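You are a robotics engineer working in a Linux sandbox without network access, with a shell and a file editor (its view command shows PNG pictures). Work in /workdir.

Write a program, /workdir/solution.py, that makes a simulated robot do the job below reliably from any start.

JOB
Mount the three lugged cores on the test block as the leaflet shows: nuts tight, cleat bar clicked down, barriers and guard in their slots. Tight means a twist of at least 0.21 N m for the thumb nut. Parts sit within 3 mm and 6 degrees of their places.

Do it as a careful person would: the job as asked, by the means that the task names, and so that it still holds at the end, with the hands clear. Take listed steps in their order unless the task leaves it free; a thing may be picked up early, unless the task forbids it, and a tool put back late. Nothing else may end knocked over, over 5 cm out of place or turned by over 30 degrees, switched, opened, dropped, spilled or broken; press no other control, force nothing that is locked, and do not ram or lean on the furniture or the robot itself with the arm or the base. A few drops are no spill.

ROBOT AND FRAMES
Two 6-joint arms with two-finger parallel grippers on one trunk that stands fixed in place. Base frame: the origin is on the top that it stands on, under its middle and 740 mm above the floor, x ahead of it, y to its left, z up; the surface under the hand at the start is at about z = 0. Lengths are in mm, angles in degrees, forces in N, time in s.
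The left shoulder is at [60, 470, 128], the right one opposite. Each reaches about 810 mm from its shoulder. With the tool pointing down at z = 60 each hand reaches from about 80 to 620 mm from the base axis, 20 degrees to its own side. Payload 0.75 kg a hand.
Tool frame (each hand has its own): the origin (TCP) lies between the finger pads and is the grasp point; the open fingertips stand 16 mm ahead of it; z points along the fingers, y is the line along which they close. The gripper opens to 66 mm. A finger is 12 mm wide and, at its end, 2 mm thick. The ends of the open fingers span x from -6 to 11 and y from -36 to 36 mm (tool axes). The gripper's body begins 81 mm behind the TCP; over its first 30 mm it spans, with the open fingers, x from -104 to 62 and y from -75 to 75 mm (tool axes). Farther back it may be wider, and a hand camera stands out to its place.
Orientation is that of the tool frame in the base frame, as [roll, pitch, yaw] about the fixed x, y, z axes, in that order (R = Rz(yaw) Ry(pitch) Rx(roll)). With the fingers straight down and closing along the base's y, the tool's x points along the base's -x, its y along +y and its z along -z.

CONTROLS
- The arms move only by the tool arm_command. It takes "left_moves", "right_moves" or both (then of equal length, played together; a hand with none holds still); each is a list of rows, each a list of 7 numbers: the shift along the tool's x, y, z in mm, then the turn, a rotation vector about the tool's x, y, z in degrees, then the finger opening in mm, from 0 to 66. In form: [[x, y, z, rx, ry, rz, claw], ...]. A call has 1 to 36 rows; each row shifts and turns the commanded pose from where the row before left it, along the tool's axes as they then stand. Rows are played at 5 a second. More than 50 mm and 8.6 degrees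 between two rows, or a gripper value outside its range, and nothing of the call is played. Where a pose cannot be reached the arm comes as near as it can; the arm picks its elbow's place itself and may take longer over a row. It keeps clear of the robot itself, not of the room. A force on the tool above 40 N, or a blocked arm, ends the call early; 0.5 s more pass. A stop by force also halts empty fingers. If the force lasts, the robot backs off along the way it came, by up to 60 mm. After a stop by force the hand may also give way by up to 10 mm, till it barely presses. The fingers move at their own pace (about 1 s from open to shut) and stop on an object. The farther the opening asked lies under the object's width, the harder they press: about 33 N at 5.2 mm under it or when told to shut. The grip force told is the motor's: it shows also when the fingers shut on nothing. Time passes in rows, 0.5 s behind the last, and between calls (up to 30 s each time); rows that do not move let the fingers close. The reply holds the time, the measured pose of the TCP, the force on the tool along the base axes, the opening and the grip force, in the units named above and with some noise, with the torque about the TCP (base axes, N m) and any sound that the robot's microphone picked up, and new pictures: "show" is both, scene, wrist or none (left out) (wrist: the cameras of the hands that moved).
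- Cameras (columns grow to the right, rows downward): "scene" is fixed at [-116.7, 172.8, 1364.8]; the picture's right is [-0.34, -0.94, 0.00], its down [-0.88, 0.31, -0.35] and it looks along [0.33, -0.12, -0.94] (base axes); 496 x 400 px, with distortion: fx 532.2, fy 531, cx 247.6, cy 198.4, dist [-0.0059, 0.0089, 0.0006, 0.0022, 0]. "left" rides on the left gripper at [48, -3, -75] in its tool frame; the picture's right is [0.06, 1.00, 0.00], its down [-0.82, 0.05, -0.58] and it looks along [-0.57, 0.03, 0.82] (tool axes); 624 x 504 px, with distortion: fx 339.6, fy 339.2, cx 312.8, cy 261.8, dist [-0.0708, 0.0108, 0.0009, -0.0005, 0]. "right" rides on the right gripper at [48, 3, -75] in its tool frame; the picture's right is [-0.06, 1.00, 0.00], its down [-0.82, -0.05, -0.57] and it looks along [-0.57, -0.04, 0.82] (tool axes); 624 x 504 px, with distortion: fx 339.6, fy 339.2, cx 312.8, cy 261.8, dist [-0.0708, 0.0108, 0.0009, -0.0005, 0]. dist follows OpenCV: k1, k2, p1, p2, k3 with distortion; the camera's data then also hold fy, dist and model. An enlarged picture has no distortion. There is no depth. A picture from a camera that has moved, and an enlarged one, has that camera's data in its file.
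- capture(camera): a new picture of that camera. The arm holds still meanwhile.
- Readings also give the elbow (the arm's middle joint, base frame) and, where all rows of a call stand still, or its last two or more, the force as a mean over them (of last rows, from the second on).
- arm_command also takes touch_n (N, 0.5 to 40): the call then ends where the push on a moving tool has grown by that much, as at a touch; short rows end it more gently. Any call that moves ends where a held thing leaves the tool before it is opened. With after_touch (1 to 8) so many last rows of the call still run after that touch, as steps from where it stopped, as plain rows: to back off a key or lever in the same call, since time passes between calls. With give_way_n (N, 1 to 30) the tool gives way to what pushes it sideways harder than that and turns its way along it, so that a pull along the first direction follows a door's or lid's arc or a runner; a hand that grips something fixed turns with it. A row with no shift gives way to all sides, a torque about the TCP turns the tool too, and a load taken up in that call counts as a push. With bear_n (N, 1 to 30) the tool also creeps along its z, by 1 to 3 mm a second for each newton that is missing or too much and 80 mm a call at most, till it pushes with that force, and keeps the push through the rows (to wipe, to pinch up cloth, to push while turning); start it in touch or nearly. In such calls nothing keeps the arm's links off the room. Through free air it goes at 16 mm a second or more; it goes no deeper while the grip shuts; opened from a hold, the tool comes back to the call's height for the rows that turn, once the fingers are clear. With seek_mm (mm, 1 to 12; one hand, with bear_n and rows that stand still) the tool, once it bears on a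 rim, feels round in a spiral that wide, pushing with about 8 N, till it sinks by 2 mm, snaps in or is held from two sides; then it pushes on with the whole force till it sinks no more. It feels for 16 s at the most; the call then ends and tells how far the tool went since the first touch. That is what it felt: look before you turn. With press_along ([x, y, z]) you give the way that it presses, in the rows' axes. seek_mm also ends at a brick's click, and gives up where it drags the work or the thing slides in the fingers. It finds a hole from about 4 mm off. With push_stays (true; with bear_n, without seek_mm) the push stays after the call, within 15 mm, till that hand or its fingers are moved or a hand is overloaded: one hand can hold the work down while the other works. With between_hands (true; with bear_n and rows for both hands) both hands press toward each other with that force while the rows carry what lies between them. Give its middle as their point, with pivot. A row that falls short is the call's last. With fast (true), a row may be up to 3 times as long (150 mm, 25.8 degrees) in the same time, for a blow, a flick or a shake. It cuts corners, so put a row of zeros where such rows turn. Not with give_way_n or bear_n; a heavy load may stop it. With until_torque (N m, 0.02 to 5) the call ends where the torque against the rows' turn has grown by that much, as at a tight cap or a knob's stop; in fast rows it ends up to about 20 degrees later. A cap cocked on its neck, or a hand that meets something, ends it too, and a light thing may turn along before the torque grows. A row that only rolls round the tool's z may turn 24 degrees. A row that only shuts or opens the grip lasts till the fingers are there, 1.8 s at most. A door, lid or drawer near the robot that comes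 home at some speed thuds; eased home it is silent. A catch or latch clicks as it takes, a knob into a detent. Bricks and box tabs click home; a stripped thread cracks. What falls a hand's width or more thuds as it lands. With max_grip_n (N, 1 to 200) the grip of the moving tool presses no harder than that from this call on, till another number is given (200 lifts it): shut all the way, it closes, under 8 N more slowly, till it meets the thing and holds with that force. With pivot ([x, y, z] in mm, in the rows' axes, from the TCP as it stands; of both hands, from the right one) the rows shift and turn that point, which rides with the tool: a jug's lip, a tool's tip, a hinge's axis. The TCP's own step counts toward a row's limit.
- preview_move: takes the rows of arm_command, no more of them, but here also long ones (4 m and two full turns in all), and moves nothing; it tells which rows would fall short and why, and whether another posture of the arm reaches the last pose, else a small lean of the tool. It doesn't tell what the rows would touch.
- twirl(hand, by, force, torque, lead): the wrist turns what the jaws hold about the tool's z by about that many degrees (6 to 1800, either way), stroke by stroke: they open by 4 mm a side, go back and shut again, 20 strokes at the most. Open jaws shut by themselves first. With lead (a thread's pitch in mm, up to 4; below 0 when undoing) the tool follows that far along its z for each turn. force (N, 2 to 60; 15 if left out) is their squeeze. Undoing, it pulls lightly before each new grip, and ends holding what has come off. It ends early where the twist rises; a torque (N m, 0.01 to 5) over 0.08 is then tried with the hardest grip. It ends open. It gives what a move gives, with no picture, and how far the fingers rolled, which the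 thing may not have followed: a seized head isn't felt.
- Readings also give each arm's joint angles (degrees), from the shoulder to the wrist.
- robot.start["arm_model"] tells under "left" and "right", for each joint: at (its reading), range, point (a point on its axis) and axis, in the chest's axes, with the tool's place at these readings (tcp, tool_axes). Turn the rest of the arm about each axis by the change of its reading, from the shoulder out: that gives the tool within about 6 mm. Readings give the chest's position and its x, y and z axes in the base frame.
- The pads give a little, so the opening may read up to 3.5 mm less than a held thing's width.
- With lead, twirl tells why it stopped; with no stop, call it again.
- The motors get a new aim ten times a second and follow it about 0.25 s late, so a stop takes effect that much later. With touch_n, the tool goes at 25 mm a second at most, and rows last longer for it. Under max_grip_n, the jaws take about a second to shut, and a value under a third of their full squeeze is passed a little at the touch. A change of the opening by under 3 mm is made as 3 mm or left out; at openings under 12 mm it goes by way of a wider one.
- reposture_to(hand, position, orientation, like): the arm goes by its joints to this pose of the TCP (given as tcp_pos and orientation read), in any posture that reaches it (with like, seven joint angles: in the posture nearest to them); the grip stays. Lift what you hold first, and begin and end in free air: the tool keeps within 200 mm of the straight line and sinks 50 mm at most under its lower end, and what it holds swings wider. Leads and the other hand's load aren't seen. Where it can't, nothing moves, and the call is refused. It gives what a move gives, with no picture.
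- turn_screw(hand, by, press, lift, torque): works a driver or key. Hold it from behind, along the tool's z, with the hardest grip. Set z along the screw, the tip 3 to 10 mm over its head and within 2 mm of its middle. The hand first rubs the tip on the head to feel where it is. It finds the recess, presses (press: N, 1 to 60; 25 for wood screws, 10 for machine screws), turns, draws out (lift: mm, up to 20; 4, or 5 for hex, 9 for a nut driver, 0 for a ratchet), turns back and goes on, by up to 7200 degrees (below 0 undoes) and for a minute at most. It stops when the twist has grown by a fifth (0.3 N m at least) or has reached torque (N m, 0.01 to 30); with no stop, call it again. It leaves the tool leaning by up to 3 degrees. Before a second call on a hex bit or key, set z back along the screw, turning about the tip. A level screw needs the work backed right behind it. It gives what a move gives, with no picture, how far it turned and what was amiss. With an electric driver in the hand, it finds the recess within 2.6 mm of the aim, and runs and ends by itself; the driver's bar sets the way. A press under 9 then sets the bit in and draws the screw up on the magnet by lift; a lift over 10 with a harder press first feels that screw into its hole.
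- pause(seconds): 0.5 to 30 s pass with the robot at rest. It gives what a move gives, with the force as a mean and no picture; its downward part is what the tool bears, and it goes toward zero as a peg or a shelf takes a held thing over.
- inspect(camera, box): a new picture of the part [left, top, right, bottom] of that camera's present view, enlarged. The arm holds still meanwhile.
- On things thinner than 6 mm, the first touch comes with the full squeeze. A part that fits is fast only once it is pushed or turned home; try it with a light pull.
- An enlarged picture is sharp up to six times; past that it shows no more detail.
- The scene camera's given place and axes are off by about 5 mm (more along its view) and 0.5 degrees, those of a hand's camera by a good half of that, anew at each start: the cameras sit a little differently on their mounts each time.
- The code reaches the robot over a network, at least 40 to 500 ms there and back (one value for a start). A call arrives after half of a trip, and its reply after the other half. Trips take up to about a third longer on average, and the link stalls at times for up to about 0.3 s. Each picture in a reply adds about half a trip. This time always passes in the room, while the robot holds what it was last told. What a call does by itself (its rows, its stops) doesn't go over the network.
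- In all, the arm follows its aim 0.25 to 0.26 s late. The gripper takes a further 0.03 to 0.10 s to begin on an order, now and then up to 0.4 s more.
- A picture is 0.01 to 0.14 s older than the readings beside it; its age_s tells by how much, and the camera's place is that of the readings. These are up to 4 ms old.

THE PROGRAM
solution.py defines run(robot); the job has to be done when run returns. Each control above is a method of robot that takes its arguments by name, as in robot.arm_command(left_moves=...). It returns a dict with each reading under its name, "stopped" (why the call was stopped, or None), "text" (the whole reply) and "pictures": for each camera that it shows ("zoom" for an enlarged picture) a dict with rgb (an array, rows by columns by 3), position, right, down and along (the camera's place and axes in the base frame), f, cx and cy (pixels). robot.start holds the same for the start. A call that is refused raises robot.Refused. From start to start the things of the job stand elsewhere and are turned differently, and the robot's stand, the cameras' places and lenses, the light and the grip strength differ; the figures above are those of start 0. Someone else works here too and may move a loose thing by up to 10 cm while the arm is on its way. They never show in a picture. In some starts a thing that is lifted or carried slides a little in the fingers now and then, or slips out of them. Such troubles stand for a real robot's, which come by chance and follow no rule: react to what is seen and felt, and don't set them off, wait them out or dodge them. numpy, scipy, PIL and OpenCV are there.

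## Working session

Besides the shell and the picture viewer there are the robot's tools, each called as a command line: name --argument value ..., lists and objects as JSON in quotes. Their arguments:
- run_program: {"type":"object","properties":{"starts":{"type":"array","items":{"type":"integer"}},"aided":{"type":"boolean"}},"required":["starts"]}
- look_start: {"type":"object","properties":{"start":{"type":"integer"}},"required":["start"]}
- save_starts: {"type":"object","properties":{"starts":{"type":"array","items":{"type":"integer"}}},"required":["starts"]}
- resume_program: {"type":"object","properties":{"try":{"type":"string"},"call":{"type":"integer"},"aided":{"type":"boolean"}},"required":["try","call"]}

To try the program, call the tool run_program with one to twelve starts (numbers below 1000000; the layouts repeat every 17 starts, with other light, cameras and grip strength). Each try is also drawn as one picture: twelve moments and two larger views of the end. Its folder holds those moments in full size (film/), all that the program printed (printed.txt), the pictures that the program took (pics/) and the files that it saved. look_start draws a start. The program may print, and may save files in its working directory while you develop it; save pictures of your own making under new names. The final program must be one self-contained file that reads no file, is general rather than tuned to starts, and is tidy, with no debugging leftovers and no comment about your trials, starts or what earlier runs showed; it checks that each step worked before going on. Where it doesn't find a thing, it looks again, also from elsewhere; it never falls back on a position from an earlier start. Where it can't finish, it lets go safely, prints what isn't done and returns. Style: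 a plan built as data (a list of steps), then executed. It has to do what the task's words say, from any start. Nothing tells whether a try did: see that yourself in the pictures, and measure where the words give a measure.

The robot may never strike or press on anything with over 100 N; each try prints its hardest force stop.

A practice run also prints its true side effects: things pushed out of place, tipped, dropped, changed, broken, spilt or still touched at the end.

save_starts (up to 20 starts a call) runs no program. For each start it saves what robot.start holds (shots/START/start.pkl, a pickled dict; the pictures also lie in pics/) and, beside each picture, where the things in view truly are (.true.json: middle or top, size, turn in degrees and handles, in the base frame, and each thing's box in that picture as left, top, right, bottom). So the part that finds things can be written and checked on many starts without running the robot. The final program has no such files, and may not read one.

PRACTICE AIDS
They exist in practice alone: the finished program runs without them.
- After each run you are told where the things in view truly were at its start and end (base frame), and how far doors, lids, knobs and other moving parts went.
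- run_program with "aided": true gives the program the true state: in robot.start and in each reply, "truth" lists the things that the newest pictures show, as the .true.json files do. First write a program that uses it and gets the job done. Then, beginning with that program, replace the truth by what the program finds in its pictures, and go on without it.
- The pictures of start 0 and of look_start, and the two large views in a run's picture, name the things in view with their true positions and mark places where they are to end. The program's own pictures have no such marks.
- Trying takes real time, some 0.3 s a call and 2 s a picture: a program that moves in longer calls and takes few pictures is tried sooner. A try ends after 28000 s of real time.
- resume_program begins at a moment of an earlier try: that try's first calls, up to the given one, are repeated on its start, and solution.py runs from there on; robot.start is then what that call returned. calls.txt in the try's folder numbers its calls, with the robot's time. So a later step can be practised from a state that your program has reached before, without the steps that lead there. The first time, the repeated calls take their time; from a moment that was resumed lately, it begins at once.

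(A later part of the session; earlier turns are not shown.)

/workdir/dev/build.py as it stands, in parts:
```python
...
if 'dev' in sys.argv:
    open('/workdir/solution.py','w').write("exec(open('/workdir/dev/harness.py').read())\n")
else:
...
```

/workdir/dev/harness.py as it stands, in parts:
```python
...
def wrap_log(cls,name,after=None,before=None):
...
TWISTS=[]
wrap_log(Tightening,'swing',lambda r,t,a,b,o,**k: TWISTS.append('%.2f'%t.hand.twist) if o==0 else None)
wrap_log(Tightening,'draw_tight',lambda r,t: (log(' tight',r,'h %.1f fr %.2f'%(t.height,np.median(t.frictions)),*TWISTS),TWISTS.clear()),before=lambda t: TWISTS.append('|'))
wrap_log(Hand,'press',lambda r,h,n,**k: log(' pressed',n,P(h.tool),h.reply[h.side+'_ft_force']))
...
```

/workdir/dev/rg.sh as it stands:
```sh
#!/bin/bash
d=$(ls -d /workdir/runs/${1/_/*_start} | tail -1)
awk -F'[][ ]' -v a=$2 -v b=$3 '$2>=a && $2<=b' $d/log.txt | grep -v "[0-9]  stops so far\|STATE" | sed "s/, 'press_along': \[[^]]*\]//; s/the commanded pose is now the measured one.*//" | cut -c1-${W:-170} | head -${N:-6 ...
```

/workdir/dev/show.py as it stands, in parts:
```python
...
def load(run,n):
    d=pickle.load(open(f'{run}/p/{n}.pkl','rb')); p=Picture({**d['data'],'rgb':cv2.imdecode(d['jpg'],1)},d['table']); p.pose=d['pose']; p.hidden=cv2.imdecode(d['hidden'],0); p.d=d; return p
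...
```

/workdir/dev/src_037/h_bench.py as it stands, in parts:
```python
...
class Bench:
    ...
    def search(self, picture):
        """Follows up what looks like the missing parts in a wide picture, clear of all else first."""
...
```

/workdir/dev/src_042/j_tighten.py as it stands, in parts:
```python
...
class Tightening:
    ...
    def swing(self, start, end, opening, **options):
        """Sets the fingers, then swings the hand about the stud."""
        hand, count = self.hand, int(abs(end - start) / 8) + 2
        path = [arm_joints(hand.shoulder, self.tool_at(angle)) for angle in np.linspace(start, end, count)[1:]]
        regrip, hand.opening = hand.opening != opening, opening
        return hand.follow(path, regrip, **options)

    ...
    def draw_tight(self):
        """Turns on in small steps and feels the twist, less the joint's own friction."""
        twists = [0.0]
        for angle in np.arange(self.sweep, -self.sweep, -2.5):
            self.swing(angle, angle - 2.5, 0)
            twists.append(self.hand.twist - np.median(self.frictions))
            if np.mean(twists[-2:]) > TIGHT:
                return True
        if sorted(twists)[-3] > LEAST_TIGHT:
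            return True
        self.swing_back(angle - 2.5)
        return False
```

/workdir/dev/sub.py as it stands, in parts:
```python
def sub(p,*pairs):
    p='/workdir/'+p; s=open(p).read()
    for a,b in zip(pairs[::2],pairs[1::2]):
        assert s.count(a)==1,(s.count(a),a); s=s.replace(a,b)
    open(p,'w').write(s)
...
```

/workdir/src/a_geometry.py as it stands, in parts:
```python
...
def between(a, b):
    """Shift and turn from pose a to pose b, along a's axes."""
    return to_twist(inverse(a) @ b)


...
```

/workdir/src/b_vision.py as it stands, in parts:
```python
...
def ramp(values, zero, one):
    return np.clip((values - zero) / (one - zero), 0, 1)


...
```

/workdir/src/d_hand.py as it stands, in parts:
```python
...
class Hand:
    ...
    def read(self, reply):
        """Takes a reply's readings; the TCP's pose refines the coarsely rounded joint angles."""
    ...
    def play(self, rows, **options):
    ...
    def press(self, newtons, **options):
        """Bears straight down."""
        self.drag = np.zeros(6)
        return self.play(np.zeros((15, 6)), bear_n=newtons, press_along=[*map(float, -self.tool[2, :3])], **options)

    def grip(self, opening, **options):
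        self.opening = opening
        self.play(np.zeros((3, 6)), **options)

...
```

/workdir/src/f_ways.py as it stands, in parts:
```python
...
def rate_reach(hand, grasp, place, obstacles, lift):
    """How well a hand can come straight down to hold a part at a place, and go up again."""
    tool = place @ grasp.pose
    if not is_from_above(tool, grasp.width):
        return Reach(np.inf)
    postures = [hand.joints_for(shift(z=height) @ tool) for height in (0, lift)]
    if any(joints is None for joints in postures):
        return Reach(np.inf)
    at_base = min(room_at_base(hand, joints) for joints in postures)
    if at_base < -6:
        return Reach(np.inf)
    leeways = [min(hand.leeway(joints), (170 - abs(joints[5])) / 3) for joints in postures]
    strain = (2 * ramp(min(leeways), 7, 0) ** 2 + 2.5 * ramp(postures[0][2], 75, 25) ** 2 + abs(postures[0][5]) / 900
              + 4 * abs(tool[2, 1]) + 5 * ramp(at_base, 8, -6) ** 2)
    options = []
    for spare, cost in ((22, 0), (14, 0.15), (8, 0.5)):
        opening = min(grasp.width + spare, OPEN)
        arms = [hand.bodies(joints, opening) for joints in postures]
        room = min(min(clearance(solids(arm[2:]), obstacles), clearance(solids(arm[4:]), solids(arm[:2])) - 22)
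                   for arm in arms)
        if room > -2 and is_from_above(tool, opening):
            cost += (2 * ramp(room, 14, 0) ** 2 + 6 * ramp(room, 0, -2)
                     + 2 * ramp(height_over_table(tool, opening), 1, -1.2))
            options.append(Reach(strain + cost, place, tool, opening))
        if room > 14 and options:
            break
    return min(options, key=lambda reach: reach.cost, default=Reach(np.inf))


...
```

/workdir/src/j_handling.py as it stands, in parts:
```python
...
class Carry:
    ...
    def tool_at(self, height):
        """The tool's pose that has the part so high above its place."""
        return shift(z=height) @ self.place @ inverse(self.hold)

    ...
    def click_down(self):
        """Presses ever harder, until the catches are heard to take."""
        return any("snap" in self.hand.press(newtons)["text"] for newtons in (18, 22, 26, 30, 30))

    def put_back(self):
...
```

```bash
cd /workdir; cat > /tmp/e1.py <<'EOF'
exec(open('/workdir/dev/sub.py').read())
sub('src/j_tighten.py',
"""        \"\"\"Turns on in small steps and feels the twist, less the joint's own friction.\"\"\"
        twists = [0.0]
        for angle in np.arange(self.sweep, -self.sweep, -2.5):
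            self.swing(angle, angle - 2.5, 0)
            twists.append(self.hand.twist - np.median(self.frictions))
""",
"""        \"\"\"Turns on in small steps and feels the twist, less the joint's own friction.

        The nut holds the hand in place, so the steps only add to the aim and don't correct it.
        \"\"\"
        twists = [0.0]
        self.hand.grip(0)
        for angle in np.arange(self.sweep, -self.sweep, -2.5):
            self.hand.play([between(self.tool_at(angle), self.tool_at(angle - 2.5)), np.zeros(6)])
            twists.append(self.hand.twist - np.median(self.frictions))
""")
sub('src/j_handling.py',
"""        \"\"\"Presses ever harder, until the catches are heard to take.\"\"\"
        return any("snap" in self.hand.press(newtons)["text"] for newtons in (18, 22, 26, 30, 30))
""",
"""        \"\"\"Presses ever harder, until the catches are heard to take, and eases off.\"\"\"
        clicked = any("snap" in self.hand.press(newtons)["text"] for newtons in (18, 22, 26, 30, 30))
        self.hand.press(1)
        return clicked
""")
sub('src/f_ways.py',"    if at_base < -6:\n","    if at_base < -13:\n","+ 5 * ramp(at_base, 8, -6) ** 2)","+ 11 * ramp(at_base, 8, -13) ** 2)")
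sub('dev/harness.py',"wrap_log(Tightening,'draw_tight',","wrap_log(Hand,'play',lambda r,h,rows,**k: TWISTS.append('%.2f/%.0f'%(h.twist,np.linalg.norm(r[h.side+'_ft_force']))) if TWISTS and '|' in TWISTS else None)\nwrap_log(Tightening,'draw_tight',")
EOF
python3 /tmp/e1.py; python3 dev/build.py; python3 dev/build.py dev; cat > dev/judge.py <<'EOF'
"""judge.py RUN: final truth against the goal"""
import glob,sys,json,os
print(os.listdir(sorted(glob.glob(f'/workdir/runs/{sys.argv[1]}_start*'))[0]))
EOF
python3 dev/judge.py 047
```

```text
2360 lines
['state_8.pkl', 'log.txt', 'film', 'state_7.pkl', 'state_6.pkl', 'calls.txt', 'solution.py', 'fits.pkl', 'state_5.pkl', 'state_4.pkl', 'state_9.pkl', 'p', 'state_3.pkl', 'state_1.pkl', 'state_0.pkl', 'printed.txt', 'moves.pkl', 'calls.pkl', 'pics', 'state_2.pkl', 'film.png']
```

run_program --starts '[122,108,109,110,111,112]' --aided true

```text
start 122: the program ran to its end; ended at 2126 s after 744 calls; force stops 0; side effects: none; picture: runs/048_start122/film.png
truly, at the start (base frame, mm): lugged core middle [388.0, -152.0, 9.0], turned -145.0 degrees; lugged core middle [235.0, -220.0, 9.0], turned 60.0 degrees; lugged core middle [226.0, -390.0, 9.0], turned -2.0 degrees; phase barrier middle [70.0, 318.0, 42.0], turned 87.0 degrees; terminal guard middle [15.0, -216.0, 47.0], turned 92.0 degrees; thumb nut middle [320.0, -25.0, 9.0], turned -76.0 degrees; thumb nut middle [27.0, 117.0, 9.0], turned -46.0 degrees; thumb nut middle [354.0, 378.0, 9.0], turned -34.0 degrees; cleat bar middle [420.0, 206.0, 12.0], turned -91.0 degrees; slotted plywood holder middle [68.0, 288.0, 13.0], turned 87.0 degrees
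truly, at the end (base frame, mm): lugged core middle [192.0, 0.0, 41.0], turned 90.0 degrees; lugged core middle [192.0, 74.0, 41.0], turned 90.0 degrees; lugged core middle [193.0, -75.0, 41.0], turned 90.0 degrees; phase barrier middle [131.0, -37.0, 42.0], turned 90.0 degrees; phase barrier middle [130.0, 38.0, 42.0], turned 90.0 degrees; terminal guard middle [130.0, 0.0, 59.0], turned 90.0 degrees; thumb nut middle [130.0, -75.0, 45.0], turned -79.0 degrees; thumb nut middle [130.0, 0.0, 45.0], turned -74.0 degrees; thumb nut middle [130.0, 75.0, 45.0], turned -28.0 degrees; cleat bar middle [235.0, 0.0, 63.0], turned -90.0 degrees; slotted plywood holder middle [68.0, 288.0, 13.0], turned 87.0 degrees

start 108: the program ran to its end; ended at 1775 s after 694 calls; force stops 0; side effects: none; picture: runs/048_start108/film.png
truly, at the start (base frame, mm): lugged core middle [117.0, -71.0, 9.0], turned -160.0 degrees; lugged core middle [287.0, 130.0, 9.0], turned -113.0 degrees; lugged core middle [141.0, 217.0, 9.0], turned -141.0 degrees; phase barrier middle [393.0, -321.0, 42.0], turned -93.0 degrees; phase barrier middle [389.0, -380.0, 42.0], turned -93.0 degrees; terminal guard middle [485.0, 112.0, 47.0], turned 96.0 degrees; thumb nut middle [118.0, -270.0, 9.0], turned -132.0 degrees; thumb nut middle [244.0, -332.0, 9.0], turned -119.0 degrees; thumb nut middle [490.0, -160.0, 9.0], turned 18.0 degrees; cleat bar middle [336.0, -243.0, 12.0], turned 1.0 degrees; slotted plywood holder middle [391.0, -350.0, 13.0], turned -93.0 degrees; leaflet middle [662.0, -147.0, 133.0], turned -96.0 degrees
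truly, at the end (base frame, mm): lugged core middle [306.0, -100.0, 41.0], turned -90.0 degrees; lugged core middle [308.0, -174.0, 41.0], turned -90.0 degrees; lugged core middle [308.0, -25.0, 41.0], turned -90.0 degrees; phase barrier middle [371.0, -62.0, 42.0], turned -90.0 degrees; phase barrier middle [369.0, -137.0, 42.0], turned -90.0 degrees; terminal guard middle [370.0, -100.0, 59.0], turned 90.0 degrees; thumb nut middle [370.0, -175.0, 45.0], turned 175.0 degrees; thumb nut middle [370.0, -100.0, 45.0], turned -155.0 degrees; thumb nut middle [370.0, -25.0, 45.0], turned -17.0 degrees; cleat bar middle [265.0, -100.0, 63.0], turned 90.0 degrees; slotted plywood holder middle [391.0, -350.0, 13.0], turned -93.0 degrees

start 109: the program ran to its end; ended at 1820 s after 740 calls; force stops 0; side effects: none; picture: runs/048_start109/film.png
truly, at the start (base frame, mm): lugged core middle [482.0, 135.0, 9.0], turned -14.0 degrees; lugged core middle [202.0, 175.0, 9.0], turned -9.0 degrees; lugged core middle [409.0, 277.0, 9.0], turned 60.0 degrees; phase barrier middle [347.0, -92.0, 42.0], turned -78.0 degrees; phase barrier middle [360.0, -151.0, 42.0], turned -78.0 degrees; terminal guard middle [493.0, 498.0, 47.0], turned -22.0 degrees; thumb nut middle [450.0, -250.0, 9.0], turned -6.0 degrees; thumb nut middle [191.0, -178.0, 9.0], turned 143.0 degrees; thumb nut middle [144.0, 77.0, 9.0], turned 9.0 degrees; cleat bar middle [136.0, -302.0, 12.0], turned -47.0 degrees; slotted plywood holder middle [353.0, -121.0, 13.0], turned -78.0 degrees; leaflet middle [650.0, 77.0, 133.0], turned -89.0 degrees
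truly, at the end (base frame, mm): lugged core middle [307.0, 101.0, 41.0], turned -90.0 degrees; lugged core middle [308.0, 25.0, 41.0], turned -90.0 degrees; lugged core middle [307.0, 175.0, 41.0], turned -90.0 degrees; phase barrier middle [370.0, 138.0, 42.0], turned -89.0 degrees; phase barrier middle [369.0, 63.0, 42.0], turned -90.0 degrees; terminal guard middle [370.0, 100.0, 59.0], turned -90.0 degrees; thumb nut middle [370.0, 25.0, 45.0], turned -35.0 degrees; thumb nut middle [370.0, 100.0, 45.0], turned -99.0 degrees; thumb nut middle [370.0, 175.0, 45.0], turned -30.0 degrees; cleat bar middle [265.0, 100.0, 63.0], turned -90.0 degrees

start 110: the program ran to its end; ended at 1954 s after 703 calls; force stops 0; side effects: none; picture: runs/048_start110/film.png
truly, at the start (base frame, mm): lugged core middle [370.0, 201.0, 9.0], turned -75.0 degrees; lugged core middle [332.0, 270.0, 9.0], turned -95.0 degrees; lugged core middle [207.0, 412.0, 9.0], turned 133.0 degrees; phase barrier middle [286.0, -214.0, 42.0], turned -110.0 degrees; phase barrier middle [266.0, -270.0, 42.0], turned -110.0 degrees; terminal guard middle [495.0, 391.0, 47.0], turned 74.0 degrees; thumb nut middle [204.0, -11.0, 9.0], turned 15.0 degrees; thumb nut middle [162.0, -244.0, 9.0], turned -93.0 degrees; thumb nut middle [172.0, -149.0, 9.0], turned 83.0 degrees; cleat bar middle [481.0, -97.0, 12.0], turned 71.0 degrees; slotted plywood holder middle [276.0, -242.0, 13.0], turned -110.0 degrees; leaflet middle [665.0, -6.0, 133.0], turned -89.0 degrees
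truly, at the end (base frame, mm): lugged core middle [306.0, 0.0, 41.0], turned -90.0 degrees; lugged core middle [307.0, -75.0, 41.0], turned -90.0 degrees; lugged core middle [308.0, 75.0, 41.0], turned -90.0 degrees; phase barrier middle [369.0, 37.0, 42.0], turned 90.0 degrees; phase barrier middle [370.0, -38.0, 42.0], turned -91.0 degrees; terminal guard middle [371.0, 0.0, 59.0], turned -90.0 degrees; thumb nut middle [370.0, 75.0, 45.0], turned -175.0 degrees; thumb nut middle [370.0, -75.0, 45.0], turned -164.0 degrees; thumb nut middle [370.0, 0.0, 45.0], turned -22.0 degrees; cleat bar middle [265.0, 0.0, 63.0], turned 90.0 degrees; slotted plywood holder middle [275.0, -243.0, 13.0], turned -111.0 degrees

start 111: the program ran to its end; ended at 1884 s after 694 calls; force stops 0; side effects: none; picture: runs/048_start111/film.png
truly, at the start (base frame, mm): lugged core middle [502.0, -45.0, 9.0], turned -14.0 degrees; lugged core middle [132.0, 189.0, 9.0], turned -92.0 degrees; lugged core middle [168.0, 303.0, 9.0], turned -106.0 degrees; phase barrier middle [367.0, -182.0, 42.0], turned -92.0 degrees; phase barrier middle [364.0, -242.0, 42.0], turned -92.0 degrees; terminal guard middle [491.0, 401.0, 47.0], turned -109.0 degrees; thumb nut middle [169.0, 1.0, 9.0], turned 164.0 degrees; thumb nut middle [269.0, -226.0, 9.0], turned -24.0 degrees; thumb nut middle [43.0, -243.0, 9.0], turned -2.0 degrees; cleat bar middle [469.0, -293.0, 12.0], turned 77.0 degrees; slotted plywood holder middle [365.0, -212.0, 13.0], turned -92.0 degrees; leaflet middle [650.0, 20.0, 133.0], turned -90.0 degrees
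truly, at the end (base frame, mm): lugged core middle [308.0, 0.0, 41.0], turned -90.0 degrees; lugged core middle [308.0, -75.0, 41.0], turned -91.0 degrees; lugged core middle [308.0, 75.0, 41.0], turned -90.0 degrees; phase barrier middle [370.0, 37.0, 42.0], turned 90.0 degrees; phase barrier middle [369.0, -37.0, 42.0], turned -90.0 degrees; terminal guard middle [371.0, 0.0, 59.0], turned 90.0 degrees; thumb nut middle [370.0, 75.0, 45.0], turned -23.0 degrees; thumb nut middle [370.0, 0.0, 45.0], turned -56.0 degrees; thumb nut middle [370.0, -75.0, 45.0], turned 165.0 degrees; cleat bar middle [265.0, 0.0, 63.0], turned 90.0 degrees; slotted plywood holder middle [365.0, -212.0, 13.0], turned -92.0 degrees

start 112: the program ran to its end; ended at 1969 s after 690 calls; force stops 0; side effects: none; picture: runs/048_start112/film.png
truly, at the start (base frame, mm): lugged core middle [252.0, 126.0, 9.0], turned -53.0 degrees; lugged core middle [116.0, 271.0, 9.0], turned 40.0 degrees; lugged core middle [251.0, 280.0, 9.0], turned -5.0 degrees; phase barrier middle [276.0, -302.0, 42.0], turned -85.0 degrees; phase barrier middle [281.0, -361.0, 42.0], turned -85.0 degrees; terminal guard middle [408.0, 197.0, 47.0], turned -108.0 degrees; thumb nut middle [78.0, -46.0, 9.0], turned 147.0 degrees; thumb nut middle [34.0, -331.0, 9.0], turned -93.0 degrees; thumb nut middle [10.0, -115.0, 9.0], turned 70.0 degrees; cleat bar middle [386.0, -501.0, 12.0], turned 134.0 degrees; slotted plywood holder middle [278.0, -331.0, 13.0], turned -85.0 degrees; leaflet middle [518.0, -183.0, 133.0], turned -83.0 degrees
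truly, at the end (base frame, mm): lugged core middle [208.0, -100.0, 41.0], turned -90.0 degrees; lugged core middle [207.0, -175.0, 41.0], turned -90.0 degrees; lugged core middle [208.0, -25.0, 41.0], turned -90.0 degrees; phase barrier middle [270.0, -63.0, 42.0], turned -90.0 degrees; phase barrier middle [270.0, -138.0, 42.0], turned -90.0 degrees; terminal guard middle [271.0, -100.0, 59.0], turned -90.0 degrees; thumb nut middle [270.0, -25.0, 45.0], turned 124.0 degrees; thumb nut middle [270.0, -175.0, 45.0], turned 179.0 degrees; thumb nut middle [270.0, -100.0, 45.0], turned 56.0 degrees; cleat bar middle [165.0, -100.0, 63.0], turned -90.0 degrees; slotted plywood holder middle [278.0, -331.0, 13.0], turned -85.0 degrees; leaflet middle [518.0, -183.0, 133.0], turned -83.0 degrees
```

```bash
cd /workdir; cat solution.py | head -3; python3 dev/sm.py 048; grep -h " tight [TF]" runs/048*/log.txt | sed 's/fr \([0-9.]*\) .*|/fr \1 |/' | cut -c1-220; cat > dev/jumps.py <<'EOF'
import pickle,sys,glob,numpy as np
for d in sorted(glob.glob(f'/workdir/runs/{sys.argv[1]}_start*/calls.pkl')):
    st,C=pickle.load(open(d,'rb')); out=[]
    for i,(n,k,kw,r) in enumerate(C[:-2]):
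        side='left' if 'left_moves' in kw else 'right'
        if kw.get('bear_n')==1:
            r0=C[i-1][3]; r2=C[i+1][3]; out.append('BAR F%.0f>%.0f moved%s jump%s F2 %s'%(r0[side+'_ft_force'][2],r[side+'_ft_force'][2],np.round(np.subtract(r[side+'_tcp_pos'],r0[side+'_tcp_pos']),0),np.round(np.subtract(r2[side+'_tcp_pos'],r[side+'_tcp_pos']),0),np.round(r2[side+'_ft_force'])))
        rows=kw.get(side+'_moves')
        if rows and len(rows)==3 and rows[-1][6]==41 and len(C[i-1][2].get(side+'_moves',[]))==2 and len(C[i-2][2].get(side+'_moves',[]))==2:
            r0=C[i-1][3]; out.append('N%.0f/%.0f'%(np.linalg.norm(r0[side+'_ft_force']),np.linalg.norm(np.subtract(r0[side+'_tcp_pos'],r[side+'_tcp_pos']))))
    print(d.split('/')[-2],*out)
EOF
python3 dev/jumps.py 048
```

```text
exec(open('/workdir/dev/harness.py').read())
048_start108 |red@31 L+ |yell@92 R+ |blue@130 Lr+ R+ |nut@197 R+ T |nut@304 R+ T |nut@422 R+ T |clea@534 R+ |barr@571 R+ |barr@608 R+ |guar@646 L+
048_start109 |red@30 L+ |yell@97 L+ |blue@135 Lr+ L [STOP174] <174:the blue core slipped out of the fingers> |blue@176 L+ |nut@217 L+ T |nut@321 R+ T |nut@435 R+ T |clea@543 R+ |barr@581 Rr+ L+ |barr@660 R+ |guar@696 L+
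048_start110 |red@28 Lr+ L+ |yell@111 L+ |blue@145 L+ |nut@184 L+ T |nut@300 R+ T |nut@403 R+ T |clea@517 R+ |barr@554 R+ |barr@590 R+ |guar@628 L [STOP647] <647:the guard slipped out of the fingers> |guar@649 L+
048_start111 |red@29 L+ |yell@91 R+ |blue@125 Lr+ L+ |nut@187 L+ T |nut@292 R+ T |nut@397 R+ T |clea@515 R+ |barr@552 R+ |barr@587 R+ |guar@627 L-+
048_start112 |red@29 L+ |yell@90 Lr+ R+ |blue@150 Lr+ R+ |nut@208 R+ T |nut@316 R+ T |nut@421 R+ T |clea@528 R+ |barr@563 R+ |barr@600 R+ |guar@635 L-+
048_start122 |red@30 R+ |yell@89 R+ |blue@122 R [STOP137] <137:the blue core slipped out of the fingers> |blue@139 R+ |nut@182 R+ T |nut@320 L+ T |nut@460 L+ T |clea@593 L+ |barr@629 L+ |barr@663 L+ |guar@698 R+
[300 770]  tight True h 0.0 fr 0.13 | 0.00/3 0.46/12 0.49/5
[418 1125]  tight True h 0.0 fr 0.15 | -0.07/2 0.35/4 0.40/6 0.49/7 0.47/6 0.43/7 0.39/6 0.38/7 0.38/9 0.25/5 0.29/1 0.23/2 0.16/10 0.10/9 0.06/2 0.25/5 0.42/1 0.59/1
[530 1466]  tight True h 0.0 fr 0.14 | -0.15/2 0.29/9 0.25/4 0.32/4 0.19/5 0.16/3 0.20/2 0.08/6 0.10/2 0.27/3 0.56/4 0.56/5
[317 740]  tight True h 0.0 fr 0.14 | -0.02/5 0.46/8 0.44/9 0.50/8 0.53/10
[431 1109]  tight True h 0.0 fr 0.14 | -0.14/13 0.37/10 0.36/11 0.31/11 0.32/12 0.27/19 0.25/7 0.24/8 0.13/6 0.10/8 0.22/8 0.37/8 0.52/8 0.53/15
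[539 1451]  tight True h 0.0 fr 0.13 | -0.11/2 0.09/1 0.03/1 0.31/1 0.56/2 0.63/3
[296 786]  tight True h 0.0 fr 0.12 | -0.09/3 0.19/2 0.01/2 0.03/3 0.18/8 0.27/8 0.37/8 0.48/2 0.53/2
[399 1150]  tight True h 0.0 fr 0.11 | -0.08/19 0.38/25 0.46/25 0.50/20
[513 1531]  tight True h 0.0 fr 0.13 | -0.02/14 0.25/8 0.30/11 0.27/10 0.37/11 0.53/12 0.51/5
[288 772]  tight True h 0.0 fr 0.11 | 0.06/4 0.42/3 0.44/3 0.53/9
[393 1130]  tight True h 0.0 fr 0.12 | -0.05/14 0.46/23 0.44/23
[511 1512]  tight True h 0.0 fr 0.12 | -0.06/13 0.28/8 0.40/11 0.39/9 0.42/10 0.39/11 0.30/10 0.30/10 0.08/2 0.11/7 0.21/5 0.16/10 0.14/12 0.30/3 0.40/5 0.44/4 0.57/1
[312 878]  tight True h 0.0 fr 0.13 | -0.13/6 0.38/5 0.30/5 0.30/5 0.30/4 0.29/3 0.13/6 0.11/6 0.05/6 0.05/3 0.17/4 0.45/4 0.46/3 0.55/5
[417 1250]  tight True h 0.0 fr 0.12 | -0.04/11 -0.02/6 0.03/8 0.29/1 0.52/3 0.58/4
[524 1624]  tight True h 0.0 fr 0.09 | -0.11/7 0.21/5 0.04/4 0.09/6 0.19/2 0.31/5 0.24/1 0.37/3 0.44/3 0.43/3
[316 900]  tight True h 0.0 fr 0.15 | -0.13/9 0.45/5 0.41/9 0.31/8 0.35/9 0.31/6 0.24/8 0.16/7 0.21/8 0.15/8 0.41/7 0.50/6 0.52/8
[456 1348]  tight True h 0.0 fr 0.14 | -0.11/13 0.26/12 0.26/12 0.26/7 0.18/11 -0.03/11 0.24/11 0.37/11 0.38/11 0.53/9 0.48/10
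[589 1779]  tight True h 0.0 fr 0.10 | 0.10/10 0.40/3 0.40/6 0.39/5 0.51/6
048_start108 N5/1 N1/1 N5/1 BAR F29>3 moved[0. 0. 0.] jump[ 0.  0. -0.] F2 [1. 2. 1.]
048_start109 N10/2 N15/4 N3/1 BAR F29>4 moved[0. 0. 0.] jump[-7.  1. -8.] F2 [-2. -4.  2.]
048_start110 N2/1 N20/1 N5/0 BAR F28>3 moved[ 0.  0. -0.] jump[ 0. -2. -5.] F2 [-1. -5.  1.]
048_start111 N9/2 N23/3 N1/0 BAR F29>3 moved[-0.  0.  0.] jump[0. 1. 0.] F2 [3. 7. 1.]
048_start112 N5/0 N4/1 N3/0 BAR F26>3 moved[-0.  0.  0.] jump[-1. -2. -2.] F2 [ 0. -2.  2.]
048_start122 N8/1 N10/3 N6/4 BAR F25>4 moved[ 0. -0.  0.] jump[ 0.  1. -3.] F2 [-2.  5.  2.]
```

```bash
cd /workdir; dev/rg.sh 048_111 627 694 | grep -v " hold \| part " | cut -c1-200; echo; dev/rg.sh 048_112 635 690 | grep -v " hold \| part " | cut -c1-200
```

```text
[627 1738]  CHECK barrier (-0.4 -0.6 0.0 0.1 0.3 -0.3) 40 55
[627 1738] STEP guard in its slots
[631 1749]  CHECK barrier (1.2 -0.2 0.0 0.1 -0.6 0.1) 53 55
[634 1759]  CHECK barrier (-0.9 -0.6 0.0 0.0 0.4 -0.6) 51 55
[634 1759] PICK guard left grasp (0.2 0.0 93.4 0.0 166.0 0.0) cost 0.4 0.5 open 38 38 (478.8 406.5 0.0 | 71.0 t0.0) -> (364.3 3.0 12.0 | -89.5 t0.0) 
[643 1778]  settled 3 el 94 (0.3 -0.2 0.0) (-0.1 0.3 0.3)
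[645 1782]  lowered -0.4 True F [0.5, -0.2, 3.2]
[657 1815]  ASIDE bias (-0.5 0.1 1.1 0.1 -0.1 -0.0) 90 91 block (0.2 -0.1 -0.8 0.0 -0.0 0.1) 194 209 pic 656
[662 1822]  settled 3 el 58 (0.1 -0.4 0.4) (0.0 0.1 -0.1)
[664 1826]  GO_IN False (0.9 0.7 12.3 0.1 -0.5 -0.0) F [3.3, -6.2, 13.7]
[670 1842]  ASIDE bias (-0.7 0.2 -0.4 0.2 0.5 -0.1) 91 92 block (0.0 -0.4 -0.6 0.0 -0.0 0.1) 193 212 pic 669
[685 1866]  settled 13 el 60 (0.1 -0.6 0.0) (0.1 -0.2 0.1)
[688 1871]  lowered 0.7 True F [-1.0, -0.9, 4.7]
[689 1871]  GO_IN True (0.2 0.4 0.8 -0.1 -0.3 -0.1) F [-1.0, -0.9, 4.7]
[693 1878]  CHECK guard (0.0 0.5 0.0 0.0 0.0 0.0) 124 124
[694 1883] FINISHED

[635 1847]  CHECK barrier (1.0 -0.7 0.8 -0.1 -0.7 -0.1) 42 73
[635 1847] STEP guard in its slots
[639 1859]  CHECK barrier (0.3 -0.1 0.0 -0.1 -0.1 -0.1) 48 55
[641 1863]  CHECK barrier (0.9 -0.5 0.2 -0.6 -0.4 0.0) 45 56
[641 1863] PICK guard left grasp (-2.3 0.0 93.2 0.0 153.0 0.0) cost 0.6 0.7 open 38 38 (409.7 198.0 0.0 | -107.7 t0.0) -> (272.6 -99.3 12.0 | -89.9 t0.0) 
[649 1883]  settled 2 el 95 (-0.7 -0.3 -0.9) (0.5 0.1 -0.4)
[650 1885]  lowered 0.3 True F [2.3, -1.6, 4.0]
[661 1913]  ASIDE bias (-0.7 0.0 0.0 -0.0 0.1 0.0) 94 94 block (0.4 0.3 -0.8 0.2 -0.1 0.0) 137 151 pic 660
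[665 1919]  settled 2 el 61 (0.1 -0.5 -0.6) (0.1 -0.0 -0.0)
[669 1926]  lowered 11.9 True F [-2.2, 5.3, 19.8]
[670 1926]  GO_IN False (-0.2 0.8 11.5 0.0 0.2 0.0) F [-2.2, 5.3, 19.8]
[676 1942]  ASIDE bias (-1.2 -0.0 0.2 0.0 0.1 -0.0) 90 90 block (0.2 0.3 -0.8 0.2 -0.1 0.0) 144 156 pic 675
[681 1950]  settled 3 el 62 (-0.3 0.1 -1.2) (0.3 0.5 -0.1)
[684 1954]  lowered 1.2 True F [2.9, -4.3, 9.5]
[685 1954]  GO_IN True (-0.8 0.6 0.6 -0.2 0.3 0.0) F [2.9, -4.3, 9.5]
[689 1963]  CHECK guard (0.5 0.6 0.0 0.1 0.1 -0.0) 106 106
[690 1969] FINISHED
```

```bash
cd /workdir; cat > /tmp/t.py <<'EOF'
import glob,re
for d in sorted(glob.glob('/workdir/runs/04[1-8]_start*/log.txt')):
    cur=None; out=[]
    for l in open(d):
        if 'PICK' in l: cur='guard' if 'PICK guard' in l and re.search(r'-> \(\S+ \S+ 12.0',l) else None; side=l.split()[4] if cur else ''; g=l
        if cur and 'GO_IN' in l: out.append(l.split('GO_IN')[1].strip().replace('True','+').replace('False','-'))
        if cur and 'CHECK guard' in l: out.append('chk'+re.search(r'\(.*?\)',l).group(0))
    if out: print(d.split('/')[-2][:3],d.split('start')[1][:3].strip('/l'),side[:1],*out)
EOF
python3 /tmp/t.py | cut -c1-260; grep -n "def guard_shape" -A28 src/c_shapes.py; grep -n "def block_shape" -A36 src/c_shapes.py
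```

```text
041 4 l + (-0.8 0.3 0.4 -0.1 0.4 0.1) F [-0.7, -1.9, 2.2] chk(0.3 -0.1 -0.2 -0.0 0.0 0.2)
041 7 l + (-0.0 0.3 0.4 -0.3 -0.1 0.1) F [1.5, -2.0, 5.5] chk(0.5 0.4 -0.6 -0.3 -0.0 0.1)
043 16 l + (0.4 1.1 -1.3 0.0 -0.1 0.2) F [0.6, -1.5, 3.0] chk(0.2 0.5 0.2 0.2 -0.0 0.0)
043 22 l + (-0.9 0.1 -1.5 -0.1 0.0 -0.0) F [1.5, -2.2, 5.1] chk(0.2 0.5 0.0 -0.1 0.1 -0.0)
043 24 l + (-0.6 0.2 -1.2 -0.2 0.2 -0.0) F [0.4, -0.7, 4.5] chk(0.6 0.0 0.0 -0.3 -0.1 0.3)
043 30 l + (-1.2 -0.0 -0.1 -0.3 0.5 0.2) F [8.7, -10.9, 4.1] chk(0.4 0.3 0.0 -0.1 0.1 0.2)
043 32 l + (-1.6 0.0 -0.1 0.0 0.7 0.2) F [0.3, 0.3, 1.2] chk(-0.2 0.2 0.1 0.0 0.1 0.3)
046 10 l + (-0.3 0.6 -0.9 -0.5 0.1 -0.1) F [1.1, -4.3, 6.7] chk(0.7 0.7 0.0 0.1 0.0 -0.1)
046 27 l - (6.0 2.0 15.5 0.5 -1.2 0.2) F [3.0, -8.7, 11.4] + (-0.9 0.8 3.1 0.1 1.0 -0.1) F [-0.5, 7.3, 18.3] chk(0.4 0.6 0.0 0.1 0.1 -0.0)
046 44 l + (-0.0 0.7 1.1 0.1 -0.0 -0.1) F [3.2, -6.8, 9.9] chk(0.5 0.5 0.0 0.0 0.1 -0.1)
046 61 l + (0.1 0.7 1.1 0.0 -0.2 -0.0) F [1.5, -3.1, 6.0] chk(0.7 0.5 0.0 -0.1 0.1 -0.0)
047 102 r + (-1.1 -0.3 0.8 -0.0 0.5 -0.4) F [7.2, 7.4, 9.2] chk(-0.2 0.0 0.0 0.1 -0.2 -0.3)
047 103 l - (0.7 1.3 10.1 0.2 -0.7 0.1) F [-3.1, 5.1, 24.3] + (1.0 1.2 1.8 0.3 -0.5 0.1) F [2.3, -4.2, 10.8] chk(0.6 0.6 0.0 -0.0 -0.1 -0.0)
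047 104 l + (-0.9 0.3 -0.9 0.0 0.3 0.1) F [1.2, -2.6, 3.6] chk(-0.1 0.3 0.0 -0.1 0.0 0.0)
047 106 l + (-0.4 -0.7 1.2 0.2 0.3 0.0) F [4.6, -8.0, 10.9] chk(0.5 0.6 0.0 -0.1 0.0 -0.0)
047 107 l + (-0.7 0.5 0.2 0.4 0.3 -0.0) F [1.3, -1.5, 3.9] chk(0.3 0.2 0.0 0.0 -0.0 0.1)
048 108 l + (-0.4 -0.4 -0.7 0.2 -0.3 -0.3) F [1.6, -2.3, 2.6] chk(-0.2 -0.2 0.0 -0.3 -0.0 -0.2)
048 109 l + (-0.8 0.7 -0.5 -0.1 0.0 -0.2) F [-0.8, -1.0, 2.6] chk(0.2 0.1 0.0 -0.2 -0.1 0.0)
048 110 l + (0.4 -0.3 0.7 0.1 -0.0 0.2) F [3.4, -4.9, 8.1] chk(0.1 0.7 0.0 0.0 0.1 0.0)
048 111 l - (0.9 0.7 12.3 0.1 -0.5 -0.0) F [3.3, -6.2, 13.7] + (0.2 0.4 0.8 -0.1 -0.3 -0.1) F [-1.0, -0.9, 4.7] chk(0.0 0.5 0.0 0.0 0.0 0.0)
048 112 l - (-0.2 0.8 11.5 0.0 0.2 0.0) F [-2.2, 5.3, 19.8] + (-0.8 0.6 0.6 -0.2 0.3 0.0) F [2.9, -4.3, 9.5] chk(0.5 0.6 0.0 0.1 0.1 -0.0)
048 122 r + (-0.7 -0.3 0.7 -0.4 -0.2 0.1) F [1.1, 1.0, 7.4] chk(0.4 -0.1 0.0 0.1 0.1 0.1)
105:def guard_shape():
106-    """The guard: x from leg to leg, z up from its feet."""
107-    shape = Shape(2)
108-    shape.slab((-25, -8, 70), (25, 8, 94), (16, 10, 8), DARK, 3)
109-    for side in (-1, 1):
110-        shape.rectangle((0, side * 31, 70.2), (112, 3), (20, 0), STEP_TO["yellow"])
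111-        shape.fill((side * OUTER_SLOT - 2, -35, 0), (side * OUTER_SLOT + 2, 35, 66))
112-    shape.fill((-114, -35, 66), (114, 35, 68))
113-    shape.paint("yellow", 0.7, np.linspace(-106, 106, 6), (-31, 31), 70)
114-    shape.paint("yellow", -0.5, np.linspace(-90, 90, 3), (-43, -19, 19, 43), 70)
115-    shape.paint("yellow", -0.2, (-120, 120), (-31, 31), 70)
116-    shape.paint("black", 0.3, (-18, 0, 18), (-3, 3), 85)
117-    shape.paint("black", -0.2, (-42, 42), (0,), 85)
118-    return shape
119-
120-
121-def fallen_core_shape(paint):
122-    shape = core_shape(paint)
123-    shape.rectangle((0, 60.2, 0.3), (10.6, 14.3), (6, 8), EITHER, -Z)
124-    shape.ring((0, LUG_HOLE, 0.3), 5.0, 16, DARK, -Z)
125-    return shape
126-
127-
128-def fallen_bar_shape():
129-    shape = bar_shape()
130-    shape.slab((-22, -8, 11), (22, 8, 24), (10, 3, 3), DARK, 2)
131-    for side in (-1, 1):
132-        shape.ring((side * PIN_X, 0, 0.5), 5.5, 16, EITHER, -Z)
133-    return shape
12:def block_shape():
13-    """The test block: x along the row of studs, y toward the studs, z up from the table."""
14-    shape = Shape(1)
15-    shape.rectangle((0, 0, 9.7), (130, 94.95), (24, 18), DARK)
16-    shape.fill((-130, -95, 0), (130, 95, 9))
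17-    for (paint, x), step in zip(PHASES.items(), ((120, 15, 17), (130, 120, 0), (-20, 20, 92))):
18-        shape.rectangle((x, -22, 12.55), (14.15, 14.15), (7, 7), step)
19-        shape.ring((x, STUD_Y, 31.7), 11.8, 24, (1, 0.5, -1.5))
20-        shape.ring((x, STUD_Y, 45.5), 2.85, 10, BRIGHT)
21-        shape.fill((x - 3.5, STUD_Y - 3.5, 0), (x + 3.5, STUD_Y + 3.5, 44))
22-        shape.fill((x - 11, STUD_Y - 11, 0), (x + 11, STUD_Y + 11, 29))
23-        shape.paint(paint, 0.12, (x - 7, x + 7), (-28, -16), 12)
24-        shape.paint("yellow", 0.05, (x - 6, x + 6), (STUD_Y,), SEAT_Z)
25-    for side in (-1, 1):
26-        for x in (side * INNER_SLOT, side * OUTER_SLOT):
27-            shape.rectangle((x, STUD_Y, SLOT_TOP), (6.3, 39.2), (2, 14), BRIGHT)
28-            shape.rectangle((x, STUD_Y, SLOT_TOP), (4.1, 37.15), (2, 14), DARK)
29-            shape.fill((x - 6, STUD_Y - 39, 0), (x + 6, STUD_Y + 39, SLOT_TOP - 1))
30-        shape.ring((side * PIN_X, SADDLE_Y, 61.2), 2.5, 12, BRIGHT)
31-        shape.fill((side * PIN_X - 3, SADDLE_Y - 3, 0), (side * PIN_X + 3, SADDLE_Y + 3, 60))
32-        for x, half, count in ((side * 37.5, 25.4, 12), (side * 94.9, 7.8, 4)):
33-            shape.rectangle((x, SADDLE_Y, 50.35), (half, 9.1), (count, 4), BRIGHT)
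34-            shape.fill((x - half, SADDLE_Y - 9, 0), (x + half, SADDLE_Y + 9, SADDLE_TOP - 1))
35-    shape.paint("dark", 0.3, (-120, -50, 50, 120), (-88, -25, -3), 12)
36-    shape.paint("dark", 0.19, (-95, -56, -19, 19, 56, 95), (88,), 12)
37-    shape.paint("dark", -0.25, (-141, 141), (-70, 0, 70), 12)
38-    shape.paint("dark", -0.25, (-100, 0, 100), (-106, 106), 12)
39-    return shape
40-
41-
42-def core_shape(paint):
43-    """A core: y toward the lug, z up from its underside."""
44-    shape, step = Shape(2.5), STEP_TO[paint]
45-    shape.tube((0, -75, 9), (0, 10.5, 9), 8.85, 24, step)
46-    shape.ring((0, -75, 9), 8.3, 24, step, -Y, (0, 90), outline=True)
47-    shape.ring((0, 10.5, 9), 8.3, 24, step, Y, (0, 90), outline=True)
48-    shape.ring((0, 10.5, 9), 8.3, 24, step, Y, (0, 90))
```

run_program --starts '[113,114,115,116,117,118]' --aided true

```text
start 113: the program ran to its end; ended at 1697 s after 669 calls; force stops 0; side effects: none; picture: runs/049_start113/film.png
truly, at the start (base frame, mm): lugged core middle [302.0, 289.0, 9.0], turned -76.0 degrees; lugged core middle [458.0, 513.0, 9.0], turned -108.0 degrees; lugged core middle [133.0, 91.0, 9.0], turned 54.0 degrees; phase barrier middle [372.0, -120.0, 42.0], turned -85.0 degrees; phase barrier middle [377.0, -180.0, 42.0], turned -85.0 degrees; terminal guard middle [475.0, 320.0, 47.0], turned 95.0 degrees; thumb nut middle [161.0, -168.0, 9.0], turned -142.0 degrees; thumb nut middle [490.0, -70.0, 9.0], turned 51.0 degrees; thumb nut middle [306.0, -252.0, 9.0], turned 137.0 degrees; cleat bar middle [426.0, -353.0, 12.0], turned 179.0 degrees; slotted plywood holder middle [375.0, -150.0, 13.0], turned -85.0 degrees; leaflet middle [643.0, 87.0, 133.0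], turned -88.0 degrees
truly, at the end (base frame, mm): lugged core middle [308.0, 100.0, 41.0], turned -90.0 degrees; lugged core middle [307.0, 25.0, 41.0], turned -90.0 degrees; lugged core middle [308.0, 175.0, 41.0], turned -90.0 degrees; phase barrier middle [371.0, 138.0, 42.0], turned -90.0 degrees; phase barrier middle [370.0, 63.0, 42.0], turned -90.0 degrees; terminal guard middle [371.0, 100.0, 59.0], turned 90.0 degrees; thumb nut middle [370.0, 100.0, 45.0], turned -15.0 degrees; thumb nut middle [370.0, 175.0, 45.0], turned 84.0 degrees; thumb nut middle [370.0, 25.0, 45.0], turned 102.0 degrees; cleat bar middle [265.0, 100.0, 63.0], turned -90.0 degrees; slotted plywood holder middle [375.0, -150.0, 13.0], turned -85.0 degrees

start 114: the program ran to its end; ended at 2041 s after 667 calls; force stops 0; side effects: none; picture: runs/049_start114/film.png
truly, at the start (base frame, mm): lugged core middle [131.0, 214.0, 9.0], turned -77.0 degrees; lugged core middle [257.0, 433.0, 9.0], turned 37.0 degrees; lugged core middle [368.0, 437.0, 9.0], turned 5.0 degrees; phase barrier middle [215.0, -203.0, 42.0], turned -61.0 degrees; phase barrier middle [244.0, -255.0, 42.0], turned -61.0 degrees; terminal guard middle [481.0, 299.0, 47.0], turned -75.0 degrees; thumb nut middle [398.0, -324.0, 9.0], turned 111.0 degrees; thumb nut middle [413.0, -131.0, 9.0], turned -28.0 degrees; thumb nut middle [276.0, -395.0, 9.0], turned 149.0 degrees; cleat bar middle [462.0, -271.0, 12.0], turned -79.0 degrees; slotted plywood holder middle [230.0, -229.0, 13.0], turned -61.0 degrees; leaflet middle [671.0, 152.0, 133.0], turned -86.0 degrees
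truly, at the end (base frame, mm): lugged core middle [306.0, 50.0, 41.0], turned -89.0 degrees; lugged core middle [307.0, -25.0, 41.0], turned -90.0 degrees; lugged core middle [308.0, 125.0, 41.0], turned -90.0 degrees; phase barrier middle [370.0, 88.0, 42.0], turned 90.0 degrees; phase barrier middle [369.0, 12.0, 42.0], turned 90.0 degrees; terminal guard middle [370.0, 50.0, 59.0], turned -90.0 degrees; thumb nut middle [370.0, 50.0, 45.0], turned -88.0 degrees; thumb nut middle [370.0, 125.0, 45.0], turned -145.0 degrees; thumb nut middle [370.0, -25.0, 45.0], turned 119.0 degrees; cleat bar middle [265.0, 50.0, 63.0], turned -90.0 degrees; slotted plywood holder middle [230.0, -229.0, 13.0], turned -61.0 degrees

start 115: the program ran to its end; ended at 1704 s after 649 calls; force stops 0; side effects: none; picture: runs/049_start115/film.png
truly, at the start (base frame, mm): lugged core middle [389.0, 177.0, 9.0], turned -105.0 degrees; lugged core middle [488.0, 36.0, 9.0], turned -13.0 degrees; lugged core middle [253.0, 458.0, 9.0], turned 62.0 degrees; phase barrier middle [378.0, -210.0, 42.0], turned -95.0 degrees; phase barrier middle [373.0, -269.0, 42.0], turned -95.0 degrees; terminal guard middle [477.0, 410.0, 47.0], turned -47.0 degrees; thumb nut middle [268.0, 177.0, 9.0], turned -64.0 degrees; thumb nut middle [261.0, -269.0, 9.0], turned -146.0 degrees; thumb nut middle [200.0, -399.0, 9.0], turned 43.0 degrees; cleat bar middle [536.0, -330.0, 12.0], turned -40.0 degrees; slotted plywood holder middle [375.0, -239.0, 13.0], turned -95.0 degrees; leaflet middle [675.0, 12.0, 133.0], turned -88.0 degrees
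truly, at the end (base frame, mm): lugged core middle [307.0, 0.0, 41.0], turned -90.0 degrees; lugged core middle [307.0, -75.0, 41.0], turned -90.0 degrees; lugged core middle [308.0, 75.0, 41.0], turned -90.0 degrees; phase barrier middle [370.0, 37.0, 42.0], turned 90.0 degrees; phase barrier middle [370.0, -38.0, 42.0], turned -90.0 degrees; terminal guard middle [371.0, -1.0, 59.0], turned -90.0 degrees; thumb nut middle [370.0, 75.0, 45.0], turned -40.0 degrees; thumb nut middle [370.0, 0.0, 45.0], turned 161.0 degrees; thumb nut middle [370.0, -75.0, 45.0], turned -178.0 degrees; cleat bar middle [265.0, 0.0, 63.0], turned 90.0 degrees; slotted plywood holder middle [375.0, -240.0, 13.0], turned -95.0 degrees

start 116: the program ran to its end; ended at 2037 s after 725 calls; force stops 0; side effects: none; picture: runs/049_start116/film.png
truly, at the start (base frame, mm): lugged core middle [122.0, 139.0, 9.0], turned -13.0 degrees; lugged core middle [486.0, 531.0, 9.0], turned 77.0 degrees; lugged core middle [241.0, 406.0, 9.0], turned -84.0 degrees; phase barrier middle [375.0, -49.0, 42.0], turned -112.0 degrees; phase barrier middle [353.0, -105.0, 42.0], turned -112.0 degrees; terminal guard middle [464.0, 269.0, 47.0], turned 100.0 degrees; thumb nut middle [510.0, -32.0, 9.0], turned -99.0 degrees; thumb nut middle [332.0, -227.0, 9.0], turned 77.0 degrees; thumb nut middle [132.0, -175.0, 9.0], turned -173.0 degrees; cleat bar middle [557.0, -247.0, 12.0], turned 60.0 degrees; slotted plywood holder middle [364.0, -77.0, 13.0], turned -112.0 degrees; leaflet middle [657.0, 195.0, 133.0], turned -90.0 degrees
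truly, at the end (base frame, mm): lugged core middle [306.0, 151.0, 41.0], turned -90.0 degrees; lugged core middle [307.0, 76.0, 41.0], turned -90.0 degrees; lugged core middle [307.0, 226.0, 41.0], turned -90.0 degrees; phase barrier middle [370.0, 188.0, 42.0], turned 90.0 degrees; phase barrier middle [371.0, 113.0, 42.0], turned -90.0 degrees; terminal guard middle [370.0, 150.0, 59.0], turned 90.0 degrees; thumb nut middle [370.0, 225.0, 45.0], turned -96.0 degrees; thumb nut middle [370.0, 150.0, 45.0], turned 126.0 degrees; thumb nut middle [370.0, 75.0, 45.0], turned -43.0 degrees; cleat bar middle [265.0, 150.0, 63.0], turned 90.0 degrees

start 117: the program ran to its end; ended at 1873 s after 645 calls; force stops 0; side effects: none; picture: runs/049_start117/film.png
truly, at the start (base frame, mm): lugged core middle [488.0, 52.0, 9.0], turned -27.0 degrees; lugged core middle [355.0, 245.0, 9.0], turned 129.0 degrees; lugged core middle [189.0, 300.0, 9.0], turned 67.0 degrees; phase barrier middle [355.0, -284.0, 42.0], turned -114.0 degrees; phase barrier middle [331.0, -339.0, 42.0], turned -114.0 degrees; terminal guard middle [489.0, 349.0, 47.0], turned 91.0 degrees; thumb nut middle [325.0, -177.0, 9.0], turned 97.0 degrees; thumb nut middle [220.0, -301.0, 9.0], turned 156.0 degrees; thumb nut middle [244.0, -195.0, 9.0], turned -116.0 degrees; cleat bar middle [499.0, -201.0, 12.0], turned -109.0 degrees; slotted plywood holder middle [343.0, -311.0, 13.0], turned -114.0 degrees; leaflet middle [677.0, -11.0, 133.0], turned -87.0 degrees
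truly, at the end (base frame, mm): lugged core middle [307.0, 0.0, 41.0], turned -90.0 degrees; lugged core middle [308.0, -75.0, 41.0], turned -90.0 degrees; lugged core middle [307.0, 75.0, 41.0], turned -90.0 degrees; phase barrier middle [371.0, 38.0, 42.0], turned 90.0 degrees; phase barrier middle [370.0, -37.0, 42.0], turned -90.0 degrees; terminal guard middle [371.0, -1.0, 59.0], turned 90.0 degrees; thumb nut middle [370.0, 75.0, 45.0], turned -162.0 degrees; thumb nut middle [370.0, -75.0, 45.0], turned 105.0 degrees; thumb nut middle [370.0, 0.0, 45.0], turned -167.0 degrees; cleat bar middle [265.0, 0.0, 63.0], turned -90.0 degrees; slotted plywood holder middle [342.0, -312.0, 13.0], turned -114.0 degrees

start 118: the program ran to its end; ended at 1879 s after 676 calls; force stops 0; side effects: none; picture: runs/049_start118/film.png
truly, at the start (base frame, mm): lugged core middle [325.0, 160.0, 9.0], turned 130.0 degrees; lugged core middle [80.0, -73.0, 9.0], turned -173.0 degrees; lugged core middle [296.0, 312.0, 9.0], turned -76.0 degrees; phase barrier middle [300.0, -307.0, 42.0], turned -99.0 degrees; phase barrier middle [291.0, -367.0, 42.0], turned -99.0 degrees; terminal guard middle [441.0, 237.0, 47.0], turned 90.0 degrees; thumb nut middle [467.0, -145.0, 9.0], turned 28.0 degrees; thumb nut middle [146.0, -329.0, 9.0], turned -71.0 degrees; thumb nut middle [570.0, -342.0, 9.0], turned -105.0 degrees; cleat bar middle [472.0, -294.0, 12.0], turned 76.0 degrees; slotted plywood holder middle [296.0, -337.0, 13.0], turned -99.0 degrees; leaflet middle [653.0, -97.0, 133.0], turned -90.0 degrees
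truly, at the end (base frame, mm): lugged core middle [306.0, -100.0, 41.0], turned -90.0 degrees; lugged core middle [306.0, -176.0, 41.0], turned -90.0 degrees; lugged core middle [308.0, -26.0, 41.0], turned -90.0 degrees; phase barrier middle [370.0, -62.0, 42.0], turned -90.0 degrees; phase barrier middle [370.0, -137.0, 42.0], turned -90.0 degrees; terminal guard middle [370.0, -100.0, 59.0], turned 90.0 degrees; thumb nut middle [370.0, -25.0, 45.0], turned 35.0 degrees; thumb nut middle [370.0, -175.0, 45.0], turned -159.0 degrees; thumb nut middle [370.0, -100.0, 45.0], turned -55.0 degrees; cleat bar middle [265.0, -100.0, 63.0], turned 90.0 degrees; slotted plywood holder middle [296.0, -337.0, 13.0], turned -99.0 degrees
```

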